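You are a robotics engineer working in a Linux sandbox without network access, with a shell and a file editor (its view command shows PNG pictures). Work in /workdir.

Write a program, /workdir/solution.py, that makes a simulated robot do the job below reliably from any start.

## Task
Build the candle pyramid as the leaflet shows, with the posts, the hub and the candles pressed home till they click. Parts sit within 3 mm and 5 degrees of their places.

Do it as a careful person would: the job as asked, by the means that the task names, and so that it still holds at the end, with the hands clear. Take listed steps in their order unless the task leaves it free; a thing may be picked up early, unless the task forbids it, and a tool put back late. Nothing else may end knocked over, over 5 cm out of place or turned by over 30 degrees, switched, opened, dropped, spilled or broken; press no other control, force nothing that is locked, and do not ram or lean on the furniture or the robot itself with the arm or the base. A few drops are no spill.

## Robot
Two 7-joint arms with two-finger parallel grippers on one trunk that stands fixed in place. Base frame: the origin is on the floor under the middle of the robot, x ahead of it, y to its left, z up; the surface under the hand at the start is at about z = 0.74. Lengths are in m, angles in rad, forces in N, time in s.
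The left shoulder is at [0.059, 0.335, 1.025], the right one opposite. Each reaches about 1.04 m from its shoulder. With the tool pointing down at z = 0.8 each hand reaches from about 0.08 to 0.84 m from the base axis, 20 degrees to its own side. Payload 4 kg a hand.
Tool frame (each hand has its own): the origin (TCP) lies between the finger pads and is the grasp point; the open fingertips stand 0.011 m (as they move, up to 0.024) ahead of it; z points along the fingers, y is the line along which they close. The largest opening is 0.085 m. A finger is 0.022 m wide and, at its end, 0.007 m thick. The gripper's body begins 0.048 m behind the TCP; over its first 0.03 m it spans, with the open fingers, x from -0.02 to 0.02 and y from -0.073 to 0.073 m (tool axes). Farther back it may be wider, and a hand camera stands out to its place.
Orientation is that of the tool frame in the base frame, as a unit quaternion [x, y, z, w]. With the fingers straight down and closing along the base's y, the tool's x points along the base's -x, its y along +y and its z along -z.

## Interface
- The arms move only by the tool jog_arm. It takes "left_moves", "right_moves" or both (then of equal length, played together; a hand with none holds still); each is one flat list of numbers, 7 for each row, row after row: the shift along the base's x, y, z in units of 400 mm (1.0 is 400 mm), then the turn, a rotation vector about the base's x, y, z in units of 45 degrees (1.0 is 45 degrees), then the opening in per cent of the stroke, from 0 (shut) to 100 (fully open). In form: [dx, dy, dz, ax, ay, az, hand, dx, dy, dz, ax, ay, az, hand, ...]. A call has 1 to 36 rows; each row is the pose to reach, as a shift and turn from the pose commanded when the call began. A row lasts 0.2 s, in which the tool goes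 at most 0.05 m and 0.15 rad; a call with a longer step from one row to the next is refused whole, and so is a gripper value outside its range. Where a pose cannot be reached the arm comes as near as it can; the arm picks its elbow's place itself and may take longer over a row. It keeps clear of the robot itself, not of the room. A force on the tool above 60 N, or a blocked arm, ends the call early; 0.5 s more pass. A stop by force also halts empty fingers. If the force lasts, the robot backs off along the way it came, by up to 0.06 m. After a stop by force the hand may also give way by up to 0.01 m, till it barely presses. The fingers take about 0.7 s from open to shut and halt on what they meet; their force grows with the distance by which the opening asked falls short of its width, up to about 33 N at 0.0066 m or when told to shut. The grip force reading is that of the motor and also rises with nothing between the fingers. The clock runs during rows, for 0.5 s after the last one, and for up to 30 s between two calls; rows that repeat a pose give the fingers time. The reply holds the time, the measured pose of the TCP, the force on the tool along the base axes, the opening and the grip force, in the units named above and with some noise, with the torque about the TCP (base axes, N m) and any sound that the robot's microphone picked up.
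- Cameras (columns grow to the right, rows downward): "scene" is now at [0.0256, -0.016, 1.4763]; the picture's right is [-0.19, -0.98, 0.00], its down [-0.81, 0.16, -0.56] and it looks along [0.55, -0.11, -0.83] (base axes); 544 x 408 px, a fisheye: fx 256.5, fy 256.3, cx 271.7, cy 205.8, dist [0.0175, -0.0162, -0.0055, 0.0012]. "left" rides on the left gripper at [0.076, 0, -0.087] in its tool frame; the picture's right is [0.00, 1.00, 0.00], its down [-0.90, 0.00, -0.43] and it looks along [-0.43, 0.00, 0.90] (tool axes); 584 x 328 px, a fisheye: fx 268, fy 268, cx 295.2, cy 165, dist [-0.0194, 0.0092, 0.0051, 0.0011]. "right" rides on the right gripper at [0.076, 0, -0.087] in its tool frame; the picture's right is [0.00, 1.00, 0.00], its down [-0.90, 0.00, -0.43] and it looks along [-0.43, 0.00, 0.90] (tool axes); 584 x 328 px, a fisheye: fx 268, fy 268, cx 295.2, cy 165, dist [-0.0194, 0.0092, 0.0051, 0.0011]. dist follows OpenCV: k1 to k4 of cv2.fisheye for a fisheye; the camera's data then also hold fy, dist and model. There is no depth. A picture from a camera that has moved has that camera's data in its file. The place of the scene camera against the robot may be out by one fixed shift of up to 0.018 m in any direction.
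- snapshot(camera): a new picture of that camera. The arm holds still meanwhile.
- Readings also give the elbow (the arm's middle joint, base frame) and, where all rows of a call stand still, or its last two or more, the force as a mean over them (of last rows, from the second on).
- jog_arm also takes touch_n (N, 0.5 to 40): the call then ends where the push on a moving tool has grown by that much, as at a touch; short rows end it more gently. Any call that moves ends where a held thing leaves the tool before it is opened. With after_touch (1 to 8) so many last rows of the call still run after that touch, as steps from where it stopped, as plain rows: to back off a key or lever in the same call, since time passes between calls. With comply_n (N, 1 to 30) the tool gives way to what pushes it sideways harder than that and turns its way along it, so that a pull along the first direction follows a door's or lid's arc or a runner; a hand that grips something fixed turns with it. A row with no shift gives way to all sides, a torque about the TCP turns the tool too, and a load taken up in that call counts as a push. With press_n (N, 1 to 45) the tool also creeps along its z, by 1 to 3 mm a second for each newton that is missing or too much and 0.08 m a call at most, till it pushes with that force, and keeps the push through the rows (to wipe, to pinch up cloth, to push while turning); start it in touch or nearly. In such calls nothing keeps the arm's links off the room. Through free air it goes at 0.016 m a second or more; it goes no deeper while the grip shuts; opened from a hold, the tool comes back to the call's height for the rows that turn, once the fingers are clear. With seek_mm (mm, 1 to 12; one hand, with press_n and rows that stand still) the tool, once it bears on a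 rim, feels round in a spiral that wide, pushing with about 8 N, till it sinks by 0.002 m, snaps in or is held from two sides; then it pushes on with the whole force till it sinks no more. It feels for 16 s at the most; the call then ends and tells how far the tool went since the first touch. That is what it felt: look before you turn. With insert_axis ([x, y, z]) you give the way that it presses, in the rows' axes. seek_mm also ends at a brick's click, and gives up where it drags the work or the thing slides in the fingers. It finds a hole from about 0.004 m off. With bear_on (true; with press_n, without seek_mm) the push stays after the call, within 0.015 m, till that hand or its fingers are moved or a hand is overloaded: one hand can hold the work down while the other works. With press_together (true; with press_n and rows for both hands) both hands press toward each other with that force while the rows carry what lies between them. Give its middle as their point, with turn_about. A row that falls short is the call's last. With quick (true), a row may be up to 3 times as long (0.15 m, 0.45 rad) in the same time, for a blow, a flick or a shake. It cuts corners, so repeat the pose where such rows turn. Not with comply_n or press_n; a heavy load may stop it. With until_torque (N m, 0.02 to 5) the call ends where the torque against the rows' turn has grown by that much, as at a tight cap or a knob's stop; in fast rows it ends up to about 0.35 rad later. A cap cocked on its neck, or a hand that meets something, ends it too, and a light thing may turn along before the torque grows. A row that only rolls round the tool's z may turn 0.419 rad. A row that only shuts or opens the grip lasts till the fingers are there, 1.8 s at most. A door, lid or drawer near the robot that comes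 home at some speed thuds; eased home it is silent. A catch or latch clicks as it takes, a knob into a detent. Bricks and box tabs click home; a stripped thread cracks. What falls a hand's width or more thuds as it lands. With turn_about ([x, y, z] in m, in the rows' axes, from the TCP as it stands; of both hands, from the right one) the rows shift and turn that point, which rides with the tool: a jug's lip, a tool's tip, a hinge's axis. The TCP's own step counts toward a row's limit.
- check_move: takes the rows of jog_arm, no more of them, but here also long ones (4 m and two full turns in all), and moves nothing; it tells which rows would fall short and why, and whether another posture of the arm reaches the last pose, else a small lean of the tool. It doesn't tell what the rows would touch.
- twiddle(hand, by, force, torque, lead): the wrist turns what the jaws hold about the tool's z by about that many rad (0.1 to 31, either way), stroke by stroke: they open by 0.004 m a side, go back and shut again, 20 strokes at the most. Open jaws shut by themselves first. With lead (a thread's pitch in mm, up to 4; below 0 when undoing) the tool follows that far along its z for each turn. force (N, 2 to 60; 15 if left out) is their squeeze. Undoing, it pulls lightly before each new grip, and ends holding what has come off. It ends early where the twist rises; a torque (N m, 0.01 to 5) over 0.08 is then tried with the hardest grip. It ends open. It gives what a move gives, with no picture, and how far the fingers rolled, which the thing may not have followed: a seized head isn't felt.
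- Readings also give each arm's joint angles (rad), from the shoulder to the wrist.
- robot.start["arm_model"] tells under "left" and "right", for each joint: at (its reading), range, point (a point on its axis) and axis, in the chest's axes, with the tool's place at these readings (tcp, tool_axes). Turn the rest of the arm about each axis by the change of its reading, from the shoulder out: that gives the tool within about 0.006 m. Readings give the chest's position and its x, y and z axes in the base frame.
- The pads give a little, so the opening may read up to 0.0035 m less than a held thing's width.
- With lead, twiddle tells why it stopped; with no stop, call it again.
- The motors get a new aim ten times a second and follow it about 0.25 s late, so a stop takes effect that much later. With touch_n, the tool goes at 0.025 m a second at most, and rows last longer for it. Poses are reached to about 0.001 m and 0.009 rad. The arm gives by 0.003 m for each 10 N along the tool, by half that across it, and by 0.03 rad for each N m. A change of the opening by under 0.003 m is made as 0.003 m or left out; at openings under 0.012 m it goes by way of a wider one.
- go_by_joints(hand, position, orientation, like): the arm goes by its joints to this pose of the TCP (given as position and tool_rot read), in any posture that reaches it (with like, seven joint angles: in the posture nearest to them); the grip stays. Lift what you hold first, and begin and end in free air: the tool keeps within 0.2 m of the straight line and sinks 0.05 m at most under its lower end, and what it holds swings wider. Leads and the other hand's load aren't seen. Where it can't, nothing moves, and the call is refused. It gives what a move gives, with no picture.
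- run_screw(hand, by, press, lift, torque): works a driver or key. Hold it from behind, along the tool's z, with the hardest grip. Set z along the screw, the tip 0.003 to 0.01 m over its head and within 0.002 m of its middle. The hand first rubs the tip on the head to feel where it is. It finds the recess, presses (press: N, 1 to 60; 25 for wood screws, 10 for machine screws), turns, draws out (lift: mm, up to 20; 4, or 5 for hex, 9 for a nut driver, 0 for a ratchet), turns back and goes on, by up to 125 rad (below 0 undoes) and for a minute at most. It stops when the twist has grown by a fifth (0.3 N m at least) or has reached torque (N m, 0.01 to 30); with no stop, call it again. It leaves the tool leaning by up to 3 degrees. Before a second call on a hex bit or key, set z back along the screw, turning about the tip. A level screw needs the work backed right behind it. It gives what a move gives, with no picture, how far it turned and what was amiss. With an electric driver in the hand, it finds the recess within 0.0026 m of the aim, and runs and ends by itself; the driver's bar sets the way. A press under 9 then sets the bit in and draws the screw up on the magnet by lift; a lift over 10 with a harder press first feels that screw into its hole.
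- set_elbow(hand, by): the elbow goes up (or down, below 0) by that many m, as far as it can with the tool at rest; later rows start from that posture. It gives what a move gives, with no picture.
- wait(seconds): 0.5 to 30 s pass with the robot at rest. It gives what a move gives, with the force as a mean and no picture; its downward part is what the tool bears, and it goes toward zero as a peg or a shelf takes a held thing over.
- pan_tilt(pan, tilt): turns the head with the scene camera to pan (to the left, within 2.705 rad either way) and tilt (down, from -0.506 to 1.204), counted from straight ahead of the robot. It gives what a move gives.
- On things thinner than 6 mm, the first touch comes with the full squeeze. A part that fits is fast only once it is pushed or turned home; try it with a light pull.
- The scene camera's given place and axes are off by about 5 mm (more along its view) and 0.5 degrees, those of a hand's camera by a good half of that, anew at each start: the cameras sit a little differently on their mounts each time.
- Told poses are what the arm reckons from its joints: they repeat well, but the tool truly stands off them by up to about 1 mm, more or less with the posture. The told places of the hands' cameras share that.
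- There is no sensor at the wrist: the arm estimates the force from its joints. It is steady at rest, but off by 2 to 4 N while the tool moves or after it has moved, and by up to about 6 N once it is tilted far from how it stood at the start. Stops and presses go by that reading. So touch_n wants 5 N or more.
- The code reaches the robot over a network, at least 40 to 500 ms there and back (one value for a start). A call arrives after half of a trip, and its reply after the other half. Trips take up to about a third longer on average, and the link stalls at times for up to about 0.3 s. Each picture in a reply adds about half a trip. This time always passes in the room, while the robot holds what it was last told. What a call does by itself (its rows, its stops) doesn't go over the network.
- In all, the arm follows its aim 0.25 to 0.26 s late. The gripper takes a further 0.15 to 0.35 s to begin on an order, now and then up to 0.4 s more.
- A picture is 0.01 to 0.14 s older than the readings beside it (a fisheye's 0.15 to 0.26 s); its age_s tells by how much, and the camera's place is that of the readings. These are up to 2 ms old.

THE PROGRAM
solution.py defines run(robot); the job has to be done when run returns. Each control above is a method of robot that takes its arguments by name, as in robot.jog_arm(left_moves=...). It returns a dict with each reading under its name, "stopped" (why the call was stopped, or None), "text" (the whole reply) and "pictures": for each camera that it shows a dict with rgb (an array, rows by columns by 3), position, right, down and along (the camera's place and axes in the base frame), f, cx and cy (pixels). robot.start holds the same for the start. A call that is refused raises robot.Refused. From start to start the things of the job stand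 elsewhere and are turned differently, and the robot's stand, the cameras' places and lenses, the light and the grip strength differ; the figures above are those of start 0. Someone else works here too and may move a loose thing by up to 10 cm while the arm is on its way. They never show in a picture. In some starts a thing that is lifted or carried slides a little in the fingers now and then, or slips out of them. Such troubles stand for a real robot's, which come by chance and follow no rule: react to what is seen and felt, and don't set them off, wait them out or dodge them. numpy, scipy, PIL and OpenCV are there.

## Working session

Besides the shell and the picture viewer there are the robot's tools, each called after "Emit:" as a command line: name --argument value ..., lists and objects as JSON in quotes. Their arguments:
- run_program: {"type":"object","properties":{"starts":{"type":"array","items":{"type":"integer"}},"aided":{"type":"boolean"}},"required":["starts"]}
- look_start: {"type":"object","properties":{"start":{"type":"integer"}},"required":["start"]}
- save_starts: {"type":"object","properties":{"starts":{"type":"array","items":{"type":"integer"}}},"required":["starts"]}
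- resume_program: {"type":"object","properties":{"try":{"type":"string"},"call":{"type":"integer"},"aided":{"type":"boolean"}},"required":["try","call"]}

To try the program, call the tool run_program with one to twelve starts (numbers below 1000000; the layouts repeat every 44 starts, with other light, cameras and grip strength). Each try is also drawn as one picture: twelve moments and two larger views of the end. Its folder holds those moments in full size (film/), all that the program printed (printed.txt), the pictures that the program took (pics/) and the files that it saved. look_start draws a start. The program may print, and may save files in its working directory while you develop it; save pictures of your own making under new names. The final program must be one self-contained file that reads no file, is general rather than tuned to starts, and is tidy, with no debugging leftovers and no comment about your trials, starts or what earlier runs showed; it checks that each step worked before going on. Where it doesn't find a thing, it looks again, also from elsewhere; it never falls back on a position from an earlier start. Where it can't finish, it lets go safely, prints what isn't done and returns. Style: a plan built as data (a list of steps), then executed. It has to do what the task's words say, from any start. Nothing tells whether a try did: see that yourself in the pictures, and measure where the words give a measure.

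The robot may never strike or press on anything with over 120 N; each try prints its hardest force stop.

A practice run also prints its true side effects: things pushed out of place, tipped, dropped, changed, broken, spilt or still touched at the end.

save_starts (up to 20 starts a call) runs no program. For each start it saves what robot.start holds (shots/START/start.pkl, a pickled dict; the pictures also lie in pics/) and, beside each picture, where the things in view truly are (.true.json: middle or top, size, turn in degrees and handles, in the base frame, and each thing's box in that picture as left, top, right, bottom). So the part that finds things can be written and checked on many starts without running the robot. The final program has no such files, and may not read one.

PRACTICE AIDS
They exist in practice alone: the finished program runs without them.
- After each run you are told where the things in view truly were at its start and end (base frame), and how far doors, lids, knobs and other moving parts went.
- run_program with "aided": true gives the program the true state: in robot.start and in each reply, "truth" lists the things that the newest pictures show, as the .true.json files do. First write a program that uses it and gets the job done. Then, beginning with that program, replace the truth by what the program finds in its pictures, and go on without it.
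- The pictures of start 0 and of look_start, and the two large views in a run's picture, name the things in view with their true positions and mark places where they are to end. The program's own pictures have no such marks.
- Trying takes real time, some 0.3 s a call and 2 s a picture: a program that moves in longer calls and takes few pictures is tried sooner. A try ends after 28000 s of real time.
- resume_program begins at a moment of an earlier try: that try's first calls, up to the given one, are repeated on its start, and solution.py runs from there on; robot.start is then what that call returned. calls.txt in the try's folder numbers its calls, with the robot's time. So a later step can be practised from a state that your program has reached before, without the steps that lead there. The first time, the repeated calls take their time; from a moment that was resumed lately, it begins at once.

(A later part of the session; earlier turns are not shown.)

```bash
        if self.step.clicks and hand.clicks == clicks:
            press_down(hand, (12, 17, 22, 27), self.height)
        part.pose = self.seat()
        let_go(scene, hand, self.move.width + RELEASE)
        part.clicked = hand.clicks > clicks
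        part.ride_on(self.host)
        self.check()

    def check(self):
        """Looks whether the part sits where it should."""
        scene, part = self.scene, self.part
        views = scene.pictures(self.hand, part, 2)
        for rotor in (self.host, part):
            if rotor.name in ROTORS:
                track(scene, rotor, views)
        if not is_seated(scene, part, views) or part.clicked != self.step.clicks:
            note("UNSEATED", part.name)  #DEV
            unseat(scene, part)


class Threading(Fitting):
    """The beam goes over the tip of the leaning spindle, draws it upright, and then goes onto the posts."""

    def __init__(self, scene, step, move):
        super().__init__(scene, step, move)
        self.spindle, self.posts = scene.named("spindle")[0], scene.named("post")
        self.guides += [self.spindle] + self.posts

    def seat(self):
        one, other = (carry(post.pose, UP * 0.155) for post in self.posts)
        pose = super().seat()
        along = np.arctan2(other[1] - one[1], other[0] - one[0])
        return placed(spin(wrap(along - heading(pose), np.pi)) @ pose, (*(one + other)[:2] / 2, pose[2, 3]))

    def over(self, height):
        pose = super().over(height)
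        rod = carry(self.spindle.pose, UP * min(pose[2, 3] + 6 * MM - self.spindle.pose[2, 3], 0.2))
        return shifted(pose, (rod - pose[:3, 3]) * (1, 1, 0) * np.interp(height, (22 * MM, 34 * MM), (0, 1)))

    def check(self):
        self.spindle.pose = placed(spin(heading(self.spindle.pose)), self.spindle.pose[:3, 3])
        super().check()
        track(self.scene, self.spindle, self.scene.pictures(self.hand, self.spindle, 2))


E
python3 - <<'E'
from ed import *
cut('80_work.py','def was_righted','def give_up','''def was_righted(move):
    """Whether a move stands up a round part that had fallen; the slanting grip for that is a loose one."""
    return move.part.name in WAISTS and lean(move.origin) > lean(move.goal) + 15 * DEG


''')
sub('75_grips.py','(in the part\'s frame) and brings it to goal.\nMove = namedtuple("Move", "cost hand part grasp width opening goal")','(in the part\'s frame) and brings it from origin to goal.\nMove = namedtuple("Move", "cost hand part grasp width opening origin goal")')
sub('75_grips.py','width, opening, end @ inverse(grasp))','width, opening, part.pose, end @ inverse(grasp))')
sub('75_grips.py','                swings[-1] @ handle.pose)','                handle.pose, swings[-1] @ handle.pose)')
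cut('90_plan.py','def direct_move(','def helpful_turn','''def open_steps(scene):
    """The steps of the plan that are not done."""
    seated = Counter(body.name for body in scene.bodies if body.carrier)
    return [step for i, step in enumerate(PLAN) if sum(s.part == step.part for s in PLAN[:i]) >= seated[step.part]]


def goals_of(scene, step):
    """The poses in which a step's part may end."""
    host = scene.named(step.host)[0]
    taken = [body.pose[:3, 3] for body in scene.bodies if body.carrier is host]
    seats = [host.pose @ seat for seat in step.seats]
    return [seat @ spin(angle) for seat in seats if all(norm(seat[:3, 3] - place) > 8 * MM for place in taken)
            for angle in HOLDS[step.part].spins]


def direct_move(scene, step, parts):
    return best_move(scene, parts, HOLDS[step.part], goals_of(scene, step), step.entry + HOVER)


''')
cut('90_plan.py','def transfer(',None,'''def transfer(scene, move, deliver):
    """Takes a part and delivers it, if the hand has had a close look at it; else it takes that look."""
    part = move.part
    if move.hand not in part.witnesses:
        return scene.examine(part, move.hand)
    try:
        take(scene, move)
        deliver()
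    except Trouble:
        part.lost = part.carrier in (None, move.hand)
        if move.hand.load:
            give_up(scene, move)
        raise


def detour(scene, parts):
    """Lays one of the parts down where and how it is easier to take."""
    move = best_detour(scene, parts)
    if move is None:
        for part in parts:
            part.lost = True
        raise Trouble(f"no hand gets at the {parts[0].name}")
    note("DETOUR", move.cost, move.hand.side, move.width * 1000, show(move.part.pose), show(move.goal))  #DEV
    transfer(scene, move, lambda: lay_down(scene, move))


def make_room(scene):
    """Moves a vane that the finished pyramid would keep the hands from.  Tells whether there is none."""
    base, future = scene.named("base")[0], copy.copy(scene)
    future.bodies = scene.bodies + [Body("pyramid", pyramid_shape(), base.pose)]
    for vane in scene.named("vane"):
        if norm(vane.pose[:2, 3] - base.pose[:2, 3]) < SWEEP + 0.12:
            if not vane.witnesses:
                scene.examine(vane, scene.nearer(vane))
                return False
            later, now = best_detour(future, [vane]), best_detour(scene, [vane])
            if now and (later is None or later.cost > now.cost + 5):
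                detour(scene, [vane])
                return False
    return True


def advance(scene, step):
    """Does the next thing that a step needs."""
    host = scene.named(step.host)[0]
    parts = [part for part in scene.named(step.part) if part.carrier is None]
    if not parts:
        return scene.search()
    for part, goal in product(parts, goals_of(scene, step)):
        if sits_on(part.pose, goal, part.name):
            if step.clicks and not part.clicked:
                press_on_top(scene, part)
            note("SITS", part.name, diff(goal, part.pose))  #DEV
            return part.ride_on(host)
    move = direct_move(scene, step, parts)
    note("PLAN", step.part, *([move.cost, move.hand.side, show(move.part.pose @ move.grasp), show(move.goal @ move.grasp), move.opening * 1000] if move else []))  #DEV
    turning = helpful_turn(scene, step, parts, move.cost if move else np.inf)
    if turning:
        note("TURN", turning[0].cost, turning[0].part.name, turning[1] / DEG)  #DEV
        turn(scene, turning[0], host, turning[1])
    elif move:
        transfer(scene, move, step.fitting(scene, step, move).run)
    else:
        detour(scene, parts)


def persist(scene, action):
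    """Repeats an action till it tells that it is done; after each mishap things are looked at again."""
    mishaps, shaken = 0, False
    for _ in range(30):
        try:
            if shaken:
                shaken = False
                review(scene)
            while lost := [body for body in scene.bodies if body.lost]:
                scene.examine(lost[0], scene.nearer(lost[0]))
            if action():
                return
        except Trouble as trouble:
            note("TROUBLE", trouble)  #DEV
            mishaps, shaken = mishaps + 1, True
            if mishaps > 7:
                raise
            for hand in scene.hands:
                if hand.stuck:
                    scene.unwind(hand)
    raise Trouble("it does not get on")


def next_step(scene, left):
    """Works on the first open step.  Tells whether fewer than so many are left."""
    if len(open_steps(scene)) >= left:
        advance(scene, open_steps(scene)[0])
    return len(open_steps(scene)) < left


def build(scene):
    scene.discover()
    with suppress(Trouble):
        persist(scene, lambda: make_room(scene))
    for _ in range(3):
        for _ in PLAN:
            if left := len(open_steps(scene)):
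                persist(scene, lambda: next_step(scene, left))
        persist(scene, lambda: review(scene) or True)
        dev_final()  #DEV
        if not open_steps(scene):
            return


def run(robot):
    scene = Scene(robot)
    try:
        build(scene)
    except Trouble as trouble:
        print("Stopped:", trouble)
    finally:
        dev_save()  #DEV
        for hand in scene.hands:
            with suppress(Trouble):
                scene.park(hand)
        if open_steps(scene):
            print("Not in place:", ", ".join(step.part for step in open_steps(scene)))
''')
sub('50_hand.py','''            if stopped or distance > 6 * MM or angle > 2.5 * DEG:
''','''            if stopped or distance > 6 * MM or angle > 2.5 * DEG:
                self.stuck = not stopped
''')
sub('50_hand.py','        self.clicks = 0\n','        self.clicks = 0\n        self.stuck = False      # a joint has come to its end\n')
sub('70_scene.py','''        with suppress(Trouble):
            self.travel(hand, placed(hand.pose, hand.home[:3, 3]))
''','''        with suppress(Trouble):
            self.travel(hand, placed(hand.pose, hand.home[:3, 3]))
        hand.stuck = False
''')
sub('70_scene.py','if abs(hand.joints[0]) > 2.2:','if hand.stuck or abs(hand.joints[0]) > 2.2:')
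sub('90_plan.py','''            for hand in scene.hands:
                if hand.stuck:
                    scene.unwind(hand)
''','')
sub('70_scene.py','''        if gap(hand.pose, hand.home)[0] > 0.04:
''','''        if hand.stuck:
            self.unwind(hand)
        if gap(hand.pose, hand.home)[0] > 0.04:
''')
open('src/15_dev.py','a').write('''def dev_final():  #DEV
    T = {}  #DEV
    for v in DEV["views"][-4:]:  #DEV
        for t in v["truth"] or []: T[t["name"], *np.round(t["centre"], 2)] = f'{t["name"].split()[-1]}:{t["centre"][2] * 1000:.0f}/{t["tilt"]}'  #DEV
    note("FINAL", *sorted(T.values()))  #DEV
''')
E
python3 build.py
```

```text
2117 lines
```

```bash
cd /workdir/dev && wc -l src/*.py && cat src/10_frames.py src/15_dev.py src/20_shapes.py
```

```text
   112 src/10_frames.py
    38 src/15_dev.py
   158 src/20_shapes.py
    99 src/25_parts.py
    41 src/26_kinds.py
    36 src/27_gripper.py
    57 src/29_colours.py
    52 src/30_view.py
   170 src/40_fit.py
   157 src/50_hand.py
    91 src/60_room.py
   180 src/65_find.py
   193 src/70_scene.py
   184 src/75_grips.py
   366 src/80_work.py
   183 src/90_plan.py
  2117 total
"""Builds the candle pyramid of the leaflet with two arms and their hand cameras.

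Every part is found by its colours, measured by fitting its outline to the
pictures, measured again in the fingers, set or pressed into its place and
then checked.  Lengths are in metres, except where shapes are drawn (mm).
"""
import copy
import heapq
from collections import Counter, namedtuple
from contextlib import suppress
from functools import lru_cache
from itertools import islice, product

import cv2
import numpy as np
from scipy.spatial import cKDTree
from scipy.spatial.transform import Rotation

MM = 0.001
DEG = np.pi / 180
UP = np.array([0.0, 0.0, 1.0])
TABLE_Z = 0.74


class Trouble(Exception):
    """A step did not go as it should."""


def ranked(options, surcharge):
    """Yields (cost, item) options by their cost with a surcharge, which is worked out only where it matters."""
    options = list(options)
    heap = sorted((cost, False, i) for i, (cost, _) in enumerate(options))
    while heap and np.isfinite(heap[0][0]):
        cost, final, i = heapq.heappop(heap)
        if final:
            yield cost, options[i][1]
        else:
            heapq.heappush(heap, (cost + surcharge(options[i][1]), True, i))


def cheapest(options, surcharge):
    return next(ranked(options, surcharge), (np.inf, None))


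# ---------------------------------------------------------------- frames

def frame(position=(0, 0, 0), rotvec=(0, 0, 0)):
    pose = np.eye(4)
    pose[:3, :3] = Rotation.from_rotvec(rotvec).as_matrix()
    pose[:3, 3] = position
    return pose


def spin(angle, axis=2):
    """A turn about one of the three axes."""
    return frame(rotvec=np.eye(3)[axis] * angle)


def inverse(pose):
    return np.linalg.inv(pose)


def carry(pose, points):
    return np.asarray(points) @ pose[:3, :3].T + pose[:3, 3]


def shifted(pose, by):
    return frame(by) @ pose


def placed(pose, position):
    return shifted(pose, np.asarray(position) - pose[:3, 3])


def turn_between(start, end):
    return Rotation.from_matrix(end[:3, :3] @ start[:3, :3].T).as_rotvec()


def gap(one, other):
    """The distance and the angle between two poses."""
    return norm(one[:3, 3] - other[:3, 3]), norm(turn_between(one, other))


def heading(pose):
    return np.arctan2(pose[1, 0], pose[0, 0])


def lean(pose):
    return np.arccos(np.clip(pose[2, 2], -1, 1))


def wrap(angle, period=2 * np.pi):
    return (angle + period / 2) % period - period / 2


def norm(vectors):
    return np.linalg.norm(vectors, axis=-1)


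def unit(vectors):
    return vectors / (norm(vectors)[..., None] + 1e-12)


def polar(radius, angle):
    return np.stack([radius * np.cos(angle), radius * np.sin(angle)], -1)


def tool_down(yaw, pitch=0.0):
    """Fingers down.  The camera looks toward yaw; pitch swings the fingertips that way."""
    return spin(yaw) @ spin(np.pi - pitch, 1)


import pickle, time  #DEV
np.set_printoptions(suppress=True, linewidth=200, precision=1)  #DEV
DEV = dict(views=[], truth=None, time=0, scene=None, out=open('notes.txt', 'w') if __name__ != 'lib' else None)  #DEV
def note(*a):  #DEV
    print(f"[{DEV['time']:.0f}]", *[f"{x:.2f}" if isinstance(x, (float, np.floating)) else x for x in a], file=DEV["out"], flush=True)  #DEV
def show(pose):  #DEV
    return f"{pose[:3, 3] * 1000}{Rotation.from_matrix(pose[:3, :3]).as_euler('ZYX', degrees=True)}"  #DEV
def diff(a, b):  #DEV
    return f"{(b[:3, 3] - a[:3, 3]) * 1000}{turn_between(a, b) / DEG}"  #DEV
def dev_move(hand, poses, options, reply):  #DEV
    DEV["time"] = reply["time"]  #DEV
    extra = [l for l in reply["text"].split("\n") if not l.startswith(("left_", "right_", "chest", "head", "time", "truth", "stopped"))]  #DEV
    note("   mv", hand.side[0], len(poses), hand.pose[:3, 3] * 1000, "err", diff(poses[-1], hand.pose), "w", hand.opening * 1000, "F", hand.force, "q", hand.joints, options or "", (reply["stopped"] or "")[:75], *[e[:300] for e in extra if "joints allow" not in e])  #DEV
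def dev_view(view, picture):  #DEV
    view.index = len(DEV["views"])  #DEV
    DEV["views"].append(dict(picture, hand=view.hand.side, tool=view.hand.pose, opening=view.hand.opening, truth=DEV["truth"], tag="", rgb=cv2.imencode(".png", picture["rgb"])[1]))  #DEV
    dev_state()  #DEV
def dev_state(tag=None):  #DEV
    v = DEV["views"][-1]  #DEV
    v["tag"] = tag or v["tag"]  #DEV
    scene = DEV["scene"]  #DEV
    if scene:  #DEV
        v["bodies"] = [(b.name, b.pose) for b in scene.bodies]  #DEV
        v["mount"] = [h.mount_error for h in scene.hands if h.side == v["hand"]][0]  #DEV
def dev_save():  #DEV
    pickle.dump(DEV["views"], open("log.pkl", "wb"))  #DEV
def report(tag, b, before):  #DEV
    note(tag, b.name, diff(before, b.pose), "sup", b.support, b.contrast, b.seen); dev_state(tag + " " + b.name)  #DEV
def dev_truth(part):  #DEV
    some = [t for t in DEV["truth"] or [] if part.name in t["name"]]  #DEV
    if some:  #DEV
        t = min(some, key=lambda t: norm(t["centre"] - part.middle))  #DEV
        if norm(t["centre"] - part.middle) < 0.04: note("TRUTH", part.name, (t["centre"] - part.middle) * 1000, "yaw", t["yaw"], round(heading(part.pose) / DEG), "tilt", t["tilt"], lean(part.pose) / DEG)  #DEV
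def dev_final():  #DEV
    T = {}  #DEV
    for v in DEV["views"][-4:]:  #DEV
        for t in v["truth"] or []: T[t["name"], *np.round(t["centre"], 2)] = f'{t["name"].split()[-1]}:{t["centre"][2] * 1000:.0f}/{t["tilt"]}'  #DEV
    note("FINAL", *sorted(T.values()))  #DEV
# ---------------------------------------------------------------- shapes

MAT, PALE, BROWN, BRASS, RED, GREEN, WHITE, BLACK, HOLE = range(9)


def circle(radius, at=(0, 0), step=2.0):
    count = int(np.clip(2 * np.pi * radius / step, 16, 160))
    return polar(radius, np.arange(count) * 2 * np.pi / count) + at


def rectangle(x0, x1, y0, y1):
    return np.array([(x0, y0), (x1, y0), (x1, y1), (x0, y1)], float)


def between(a, b, step):
    """Points spread evenly over a line, without its ends."""
    count = max(1, int(round(norm(b - a) / step)))
    return a + (b - a) * ((np.arange(count) + 0.5) / count)[:, None]


def level(points, z):
    return np.column_stack([points, np.broadcast_to(z, len(points))])


class Shape:
    """A rigid thing, drawn in millimetres from turned profiles and prisms."""

    def __init__(self, step=2.0):
        self.step = step
        self.edges = np.zeros((0, 17))   # point, tangent, two face normals, way out, colour, is a hole
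        self.flanks = np.zeros((0, 7))   # axis x, y; radius, z; normal r, z; colour
        self.cones = np.zeros((0, 6))    # axis x, y; z0, z1; r0, r1
        self.blocks = []                 # planes of convex blocks
        self.corners = np.zeros((0, 3))  # their corners
        self.skin = np.zeros((0, 3))     # points all over its surface
        self.tones = np.zeros(0, int)    # their colours
        self.middle, self.radius = np.zeros(3), 0.0

    def _edge(self, points, tangent, one, other, colour, out=None):
        way = unit(one + other) if out is None else out
        columns = (points * MM, tangent, one, other, way, [colour, out is not None])
        rows = np.hstack([np.broadcast_to(c, (len(points), np.shape(c)[-1])) for c in columns])
        self.edges = np.vstack([self.edges, rows])

    def _cover(self, points, colour):
        skin, tones = np.vstack([self.skin, points * MM]), np.append(self.tones, [colour] * len(points))
        keep = np.unique(np.rint(skin / (4 * MM)), axis=0, return_index=True)[1]
        self.skin, self.tones = skin[keep], tones[keep]
        self.middle, self.radius = (skin.min(0) + skin.max(0)) / 2, norm(np.ptp(skin, axis=0)) / 2

    def turned(self, profile, colour, at=(0, 0), under=True):
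        """A solid of revolution; profile holds (radius, z) from the foot upward."""
        outline = np.array([(0, profile[0][1])] + list(profile) + [(0, profile[-1][1])], float)
        ways = unit(np.diff(outline, axis=0))
        normals = ways[:, ::-1] * (1, -1)
        for i, (radius, z) in enumerate(outline[1:-1]):
            bend = ways[i, 0] * ways[i + 1, 1] - ways[i, 1] * ways[i + 1, 0]
            if bend > 0.05 and radius > 1 and (under or i):
                ring = circle(radius, step=self.step)
                out = level(unit(ring), 0)
                one, other = (out * n[0] + UP * n[1] for n in normals[i:i + 2])
                self._edge(level(ring + at, z), np.cross(UP, out), one, other, colour)
        for a, b, normal in zip(outline[:-1], outline[1:], normals):
            if b[1] > a[1]:
                self.cones = np.vstack([self.cones, np.array([*at, a[1], b[1], a[0], b[0]]) * MM])
                rows = [[*np.multiply([*at, *p], MM), *normal, colour] for p in between(a, b, self.step)]
                self.flanks = np.vstack([self.flanks, rows])
            for radius, z in np.vstack([a, between(a, b, 6)]):
                self._cover(level(circle(radius, at, 6), z), colour)
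        return self

    def ball(self, radius, z, colour, span=70):
        angles = np.linspace(-span, span, 11) * DEG
        return self.turned(polar(radius, angles) + (0, z), colour)

    def prism(self, outline, z0, z1, colour, pose=np.eye(4), foot=None):
        """A convex outline (anticlockwise) raised from z0 to z1; foot is another outline at z0."""
        low = carry(pose, level(outline if foot is None else foot, z0))
        high = carry(pose, level(outline, z1))
        axis = pose[:3, 2]
        sides = unit(np.cross(np.roll(low, -1, 0) - low, high - low))
        for i, side in enumerate(sides):
            j = (i + 1) % len(low)
            for a, b, other in ((low[i], low[j], -axis), (high[i], high[j], axis), (low[j], high[j], sides[j])):
                self._edge(between(a, b, self.step), unit(b - a), side, other, colour)
            spacing = 2.5 * self.step
            pairs = zip(between(low[i], low[j], spacing), between(high[i], high[j], spacing))
            self._cover(np.vstack([np.vstack([a, between(a, b, spacing), b, between(b, high.mean(0), spacing)])
                                   for a, b in pairs] + [low[i], high[i]]), colour)
        normals = np.vstack([sides, -axis, axis])
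        through = np.vstack([low, low[0], high[0]]) * MM
        self.blocks.append(level(normals, (normals * through).sum(1)))
        self.corners = np.vstack([self.corners, low * MM, high * MM])
        return self

    def hole(self, outline, z, colour=HOLE):
        """The mouth of a hole in a level face."""
        for a, b in zip(outline, np.roll(outline, -1, 0)):
            way = np.append(unit(b - a), 0)
            self._edge(level(between(a, b, 1.5), z), way, UP, UP, colour, np.cross(way, UP))
        return self

    def outline(self, eye):
        """The edges that face the eye: point, tangent, way out, colour, and whether it is a boundary."""
        e = self.edges
        sight = unit(eye - e[:, :3])
        one, other = (sight * e[:, 6:9]).sum(1), (sight * e[:, 9:12]).sum(1)
        front, back = np.maximum(one, other), np.minimum(one, other)
        is_hole = e[:, 16] > 0
        sharp = (e[:, 6:9] * e[:, 9:12]).sum(1) < 0.5
        keep = np.where(is_hole, front > 0.25, (front > 0) & ((back <= 0) | (sharp & (back > 0.2))))
        lift = np.where(is_hole[:, None], e[:, 6:9], e[:, 12:15])
        parts = [np.column_stack([e[:, :6], e[:, 12:16], is_hole | (back <= 0), lift])[keep]]
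        f = self.flanks
        flat = eye[:2] - f[:, :2]
        cosine = (f[:, 2] - f[:, 5] / f[:, 4] * (eye[2] - f[:, 3])) / (norm(flat) + 1e-9)
        keep = np.abs(cosine) < 0.95
        f, flat, cosine = f[keep], flat[keep], cosine[keep]
        for side in (1, -1):
            out = level(polar(1.0, np.arctan2(flat[:, 1], flat[:, 0]) + side * np.arccos(cosine)), 0)
            point = level(f[:, :2], f[:, 3]) + out * f[:, 2:3]
            normal = out * f[:, 4:5] + UP * f[:, 5:6]
            tangent = UP * f[:, 4:5] - out * f[:, 5:6]
            parts.append(np.column_stack([point, tangent, normal, f[:, 6], np.ones(len(f)), normal]))
        return np.vstack(parts)

    def may_hide(self, points, eye):
        """Which lines from the eye to the points come near this shape (both in its own frame)."""
        rays, middle = points - eye, self.middle - eye
        t = np.clip(rays @ middle / (rays * rays).sum(-1), 0, 1)
        return norm(rays * t[..., None] - middle) < self.radius + 2 * MM

    def hides(self, points, eye):
        """Which of the points this shape hides from the eye."""
        hidden = np.zeros(len(points), bool)
        ray = eye - points
        for planes in self.blocks:
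            height = points @ planes[:, :3].T - planes[:, 3]
            rate = ray @ planes[:, :3].T
            t = -height / np.where(np.abs(rate) < 1e-9, 1e-9, rate)
            enter = np.where(rate < 0, t, 0).max(1).clip(0)
            hidden |= enter < np.where(rate >= 0, t, 1).min(1).clip(None, 1)
        if len(self.cones):
            x, y, z0, z1, r0, r1 = self.cones.T
            rise = np.where(np.abs(ray[:, 2:]) < 1e-9, 1e-9, ray[:, 2:])
            ta, tb = (z0 - points[:, 2:]) / rise, (z1 - points[:, 2:]) / rise
            first, last = np.minimum(ta, tb).clip(0), np.maximum(ta, tb).clip(None, 1)
            slope = (r1 - r0) / (z1 - z0)
            px, py, pr = points[:, :1] - x, points[:, 1:2] - y, r0 + slope * (points[:, 2:] - z0)
            a = ray[:, :1] ** 2 + ray[:, 1:2] ** 2 - (slope * rise) ** 2
            b = px * ray[:, :1] + py * ray[:, 1:2] - pr * slope * rise
            c = px ** 2 + py ** 2 - pr ** 2
            nearest = np.clip(-b / np.maximum(a, 1e-12), first, last)
            inside = np.min([(a * t + 2 * b) * t + c for t in (first, last, nearest)], 0) < 0
            hidden |= (inside & (first < last)).any(1)
        return hidden
```

```bash
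cd /workdir/dev && cat src/25_parts.py src/26_kinds.py src/27_gripper.py src/29_colours.py
```

```text
# ---------------------------------------------------------------- the kit

POST_SEATS = [(68, 0), (-68, 0)]
CUP_SEATS = polar(78, np.array([54, 126, 234, 306]) * DEG)
RING_SEATS = polar(31, np.array([30, 150, 270]) * DEG)
VANE_RADIUS = 28
BASE_TOP = 24
STAGE_TOP = 26
HUB_TOP = 18.2
SWEEP = 0.117       # how far the vanes reach out over the base


def base_shape():
    shape = Shape(4).turned([(100, 0), (100, 16.5), (98.3, 20.5), (95.5, 23), (92, BASE_TOP)], BROWN)
    shape.step = 2
    shape.hole(circle(3.9), BASE_TOP)
    for at in POST_SEATS:
        shape.hole(circle(5.1, at), BASE_TOP)
    for at in CUP_SEATS:
        shape.turned([(14.5, BASE_TOP), (14.5, 26.5), (10.6, 26.5), (10.6, 37.5)], BRASS, at, under=False)
        shape.hole(circle(7.3, at), 37.5)
    return shape


def spindle_shape():
    shape = Shape().turned([(1.5, 0), (3.5, 3), (3.5, 20)], BRASS)
    shape.turned([(46.7, 20), (46.7, STAGE_TOP)], PALE)
    shape.turned([(6.5, STAGE_TOP), (6.5, 120), (3.8, 124.5)], PALE, under=False)
    shape.turned([(3.8, 124.5), (3.8, 190.5), (2.8, 191), (2.8, 198.5), (1, 203)], BRASS, under=False)
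    for at in RING_SEATS:
        shape.turned([(13.8, STAGE_TOP), (13.8, 32)], PALE, at, under=False).hole(circle(10.7, at), 32, PALE)
    return shape


def snowman_shape():
    shape = Shape().turned([(8.5, 0), (10, 2), (10, 8)], PALE)
    shape.ball(11.5, 17.7, WHITE).ball(9, 34.2, WHITE).ball(7, 47.4, WHITE, 55)
    shape.turned([(6.6, 41), (6.6, 44)], RED)
    return shape.turned([(8.3, 52.7), (8.3, 54.2), (4.9, 54.2), (4.9, 63)], BLACK)


def tree_shape():
    shape = Shape().turned([(8.5, 0), (10, 2), (10, 8)], PALE)
    tiers = [(12, 8.2), (5.7, 21.2), (10.4, 21.2), (5, 34), (8.2, 34), (4.3, 47), (6.2, 47), (0.5, 60.4)]
    return shape.turned(tiers, GREEN)


def post_shape():
    return Shape().turned([(3.5, 0), (5, 1.5), (5, 13), (10, 13), (10, 29), (6.8, 36), (9.4, 52), (7.2, 126.5),
                           (10, 132.5), (10, 148.2), (4, 148.2), (4, 161), (1.5, 165)], PALE)


def beam_shape():
    shape = Shape(3).prism(rectangle(-85, 85, -13, 13), 0, 12, BROWN)
    for at in POST_SEATS + [(0, 0)]:
        shape.hole(circle(4.6, at), 12)
    return shape


def candle_shape():
    return Shape().turned([(5.3, 0), (6.9, 2), (6.9, 65.3), (1.8, 74)], RED)


def hub_shape():
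    shape = Shape().turned([(37.6, 0), (37.6, HUB_TOP)], BROWN)
    shape.turned([(7.6, HUB_TOP), (7.6, 33), (1, 36)], BRASS, under=False)
    mouth = level(rectangle(VANE_RADIUS - 3.6, VANE_RADIUS + 3.6, -3.6, 3.6), 0)
    for k in range(6):
        shape.hole(carry(spin(k * 60 * DEG), mouth)[:, :2], HUB_TOP)
    return shape


def vane_shape():
    """Its origin is where the peg leaves the root block; the blade points along x."""
    shape = Shape(1.5).prism(rectangle(-5.8, 28, -5.9, 5.9), 0, 11.8, PALE)
    square = rectangle(-3.4, 3.4, -3.4, 3.4)
    shape.prism(square, -11.7, 0, PALE).prism(square, -13.7, -11.7, PALE, foot=square * 0.65)
    half = [(24.7, 9.3), (81.4, 20.5), (84.6, 19.1), (87.4, 16.3), (88.4, 12.8)]
    blade = np.array([(x, -y) for x, y in half] + half[::-1])
    return shape.prism(blade, -1, 1, PALE, frame((0, 0, 5.8), (30.3 * DEG, 0, 0)))


def pyramid_shape():
    """The room that the finished pyramid takes up, wherever its vanes stand."""
    shape = Shape().turned([(SWEEP / MM, 205), (SWEEP / MM, 233)], PALE)
    return shape.prism(rectangle(-85, 85, -13, 13), 0, 176, PALE).turned([(85, 0), (85, 100)], PALE)


def rack_shape(length, width, height=18):
    return Shape(3).prism(rectangle(-length / 2, length / 2, -width / 2, width / 2), 0, height, PALE)


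def leaflet_shape():
    """A folded card; its origin is the middle of its front foot, and it leans back along x."""
    sheet = rectangle(0, 1, -215, 215)
    shape = Shape(6).prism(sheet, 0, 308, WHITE, spin(28 * DEG, 1))
    return shape.prism(sheet, 0, 308, WHITE, frame((289, 0, 0), (0, -28 * DEG, 0)))


# ---------------------------------------------------------------- how things lie

Rest = namedtuple("Rest", "pose yaws slack")
# rests are the ways in which things of a kind are laid out, falls those in which they may land when dropped.
Kind = namedtuple("Kind", "shape count rests falls", defaults=[[]])
# How far a thing may be off a first guess: sideways, in height (both mm) and in tilt (degrees).
FLAT, RACKED, TUMBLED, PROPPED = (5, 0.3, 0.2), (5, 2, 0.7), (6, 3, 6), (30, 0.1, 0.2)


def rest(slack, z=0, pitch=0, roll=0, every=360, period=360):
    """A way to lie on the mat, and the headings to try it in."""
    pose = frame(UP * z * MM) @ spin(pitch * DEG, 1) @ spin(roll * DEG, 0)
    return Rest(pose, np.arange(0, period, every) * DEG, slack)


def tumbled(*ways, lifts=(0, 22)):
    """Ways to lie after a fall, on the mat and on top of a rack or the base."""
    return [rest(TUMBLED, z + lift, *more) for lift in lifts for z, *more in ways]


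UPRIGHT = (0,)
ON_SIDE = {"spindle": (51.7, 104.5), "post": (10, 90), "candle": (6.9, 90), "snowman": (13, 95), "tree": (13.2, 98.5)}
VANE_WAYS = [(13, 11, -30, 10), (6.3, -5.6, -77, 10), (12.8, 0, 167, 10)]
KINDS = {
    "leaflet": Kind(leaflet_shape(), 1, [Rest(np.eye(4), np.arange(-50, 51, 5) * DEG, PROPPED)]),
    "base": Kind(base_shape(), 1, [rest(FLAT, every=8, period=180)]),
    "long rack": Kind(rack_shape(250, 70, 18), 1, [rest(FLAT, every=5, period=180)]),
    "rack": Kind(rack_shape(170, 48, 21), 3, [rest(FLAT, every=6, period=180)]),
    "beam": Kind(beam_shape(), 1, [rest(FLAT, every=6, period=180)],
                 tumbled((0, 0, 0, 6, 180), (13, 0, 90, 6, 180), (12, 8, 0, 6))),
    "hub": Kind(hub_shape(), 1, [rest(FLAT)], tumbled(UPRIGHT, (11, 17, 0, 45), (33, 155, 0, 30))),
    "spindle": Kind(spindle_shape(), 1, [rest(RACKED, 3)], tumbled((*ON_SIDE["spindle"], 0, 8), (0.6, 24, 0, 15))),
    "post": Kind(post_shape(), 2, [rest(RACKED, 5)], tumbled((*ON_SIDE["post"], 0, 6), (10, 82, 0, 6), (32, 98, 0, 6))),
    "candle": Kind(candle_shape(), 4, [rest(RACKED, 4)], [rest(FLAT), *tumbled((*ON_SIDE["candle"], 0, 10))]),
    "snowman": Kind(snowman_shape(), 1, [rest(FLAT)], tumbled(UPRIGHT, (*ON_SIDE["snowman"], 0, 12))),
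    "tree": Kind(tree_shape(), 2, [rest(FLAT)], tumbled(UPRIGHT, (*ON_SIDE["tree"], 0, 12))),
    "vane": Kind(vane_shape(), 6, tumbled(*VANE_WAYS, (22, 0, 0, 10), (13.5, 2, 2, 10), lifts=[0]),
                 tumbled((12, 0, 128.5, 10), (6.7, -8, 90, 10), lifts=[0]) + tumbled(*VANE_WAYS, lifts=[22])),
}


# ---------------------------------------------------------------- the gripper, in its tool frame

FULL_OPENING = 0.085
TIP_CLOSED = 24 * MM


@lru_cache(maxsize=None)
def finger_shape(opening_mm):
    """Both fingers and the palm."""
    gap_side = opening_mm / 2
    tip = np.sqrt(57.15 ** 2 - (gap_side - 4.9) ** 2) - 33
    pad = np.array([(0, 0), (0, -38), (14, -38), (14, -9), (7.5, 0)]) + (gap_side, tip)
    links = np.array([(gap_side + 1, tip - 37), (6, -75), (72, -88), (gap_side + 36, tip - 44)])
    across = frame(rotvec=np.ones(3) * 120 * DEG / np.sqrt(3))
    shape = Shape(50)
    for side in (across, spin(np.pi) @ across):
        shape.prism(pad, -11, 11, BLACK, side).prism(links, -19, 19, BLACK, side)
    return shape.prism(np.array([(-22, -48), (-40, -70), (-40, -90), (40, -90), (40, -70), (22, -48)]),
                       -20, 20, BLACK, across)


@lru_cache(maxsize=None)
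def forearm_shape():
    return Shape(50).prism(circle(55, step=50), 0, 310, BLACK)


@lru_cache(maxsize=None)
def wrist_shape():
    """What lies behind the palm: housing, cameras and wrist."""
    octagon = polar(1.08, (np.arange(8) + 0.5) * 45 * DEG)
    shape = Shape(50).prism(octagon * 39, -150, -80, BLACK).prism(octagon * 50, -360, -150, BLACK)
    shape.prism(rectangle(30, 100, -17, 17), -122, -80, BLACK)
    shape.prism(rectangle(-60, -30, -24, 24), -128, -86, BLACK)
    return shape.prism(rectangle(-75, 75, -48, 48), -186, -148, BLACK)


# ---------------------------------------------------------------- colours

# Each row: colour, weight, then mean and deviation of warmth, greenness and lightness against the mat.
COLOUR_TABLE = np.array([
    (MAT, 2.85, 0.00, 0.00, -0.03, 0.035, 0.021, 0.22),
    (MAT, 0.02, 0.17, -0.01, -0.89, 0.055, 0.048, 0.66),
    (MAT, 0.13, -0.00, 0.05, -1.00, 0.050, 0.034, 0.34),
    (PALE, 0.47, 0.60, -0.13, 0.38, 0.078, 0.022, 0.26),
    (PALE, 0.29, 0.80, -0.10, -0.08, 0.097, 0.025, 0.27),
    (PALE, 0.68, 0.46, -0.15, 0.73, 0.071, 0.020, 0.20),
    (PALE, 0.07, 0.74, -0.05, -0.87, 0.35, 0.045, 0.50),
    (BROWN, 0.06, 1.04, -0.28, -1.34, 0.45, 0.13, 0.51),
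    (BROWN, 0.82, 0.90, -0.31, 0.05, 0.13, 0.024, 0.21),
    (BROWN, 0.11, 1.20, -0.29, -0.68, 0.14, 0.036, 0.39),
    (BRASS, 0.12, 1.42, 0.12, -0.29, 0.15, 0.061, 0.34),
    (BRASS, 0.15, 2.01, 0.24, -0.96, 0.26, 0.11, 0.35),
    (BRASS, 0.13, 1.00, 0.02, 0.22, 0.17, 0.053, 0.32),
    (BRASS, 0.10, 1.68, -0.19, -1.54, 0.42, 0.20, 0.41),
    (RED, 0.20, 1.04, -0.35, -0.32, 0.32, 0.16, 0.47),
    (RED, 0.30, 1.81, -0.79, -0.98, 0.25, 0.15, 0.36),
    (GREEN, 0.11, -0.12, 0.52, -1.02, 0.072, 0.065, 0.28),
    (GREEN, 0.03, 0.19, 0.17, -0.58, 0.17, 0.13, 0.50),
    (GREEN, 0.25, -0.07, 0.37, -0.53, 0.051, 0.072, 0.26),
    (WHITE, 0.06, 0.34, -0.20, -0.10, 0.14, 0.083, 0.30),
    (WHITE, 0.44, 0.19, -0.19, 0.56, 0.041, 0.023, 0.24),
    (BLACK, 0.13, 0.19, -0.19, -2.00, 0.11, 0.050, 0.30),
    (BLACK, 0.41, 0.15, -0.20, -1.14, 0.078, 0.038, 0.34),
    (BLACK, 0.06, 0.42, -0.18, -0.67, 0.36, 0.039, 0.46),
])
TINT_LOW, TINT_STEP, TINT_CELLS = np.array([-1.0, -1.6, -3.0]), np.array([0.04, 0.025, 0.2]), (90, 100, 24)


def tints(rgb):
    """Warmth, greenness and lightness of each pixel, counted from those of the mat."""
    red, green, blue = np.log(rgb + 6).transpose(2, 0, 1)
    tint = np.stack([red - blue, green - (red + blue) / 2, (red + green + blue) / 3], -1)
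    some = tint[::4, ::4].reshape(-1, 3)
    mat = some[(np.abs(some - (-0.2, 0.2, 4.6)) < (0.22, 0.09, 0.8)).all(1)]
    return tint - (np.median(mat, 0) if len(mat) > 50 else (-0.2, 0.2, 4.6))


@lru_cache(maxsize=None)
def colour_lookup():
    cells = np.indices(TINT_CELLS).reshape(3, -1).T * TINT_STEP + TINT_LOW
    density = np.zeros((8, len(cells)))
    for colour, weight, *numbers in COLOUR_TABLE:
        mean, deviation = np.reshape(numbers, (2, 3))
        density[int(colour)] += weight / deviation.prod() * (1 + norm((cells - mean) / deviation) ** 2 / 8) ** -5.5
    return (255 * density / (density.sum(0) + 0.01)).astype(np.uint8)


def colour_chances(rgb):
    """For each colour a picture of how likely the pixels are to have it, from 0 to 255."""
    cells = np.rint((tints(rgb) - TINT_LOW) / TINT_STEP).astype(int)
    return np.take(colour_lookup(), np.ravel_multi_index(cells.transpose(2, 0, 1), TINT_CELLS, mode="clip"), 1)
```

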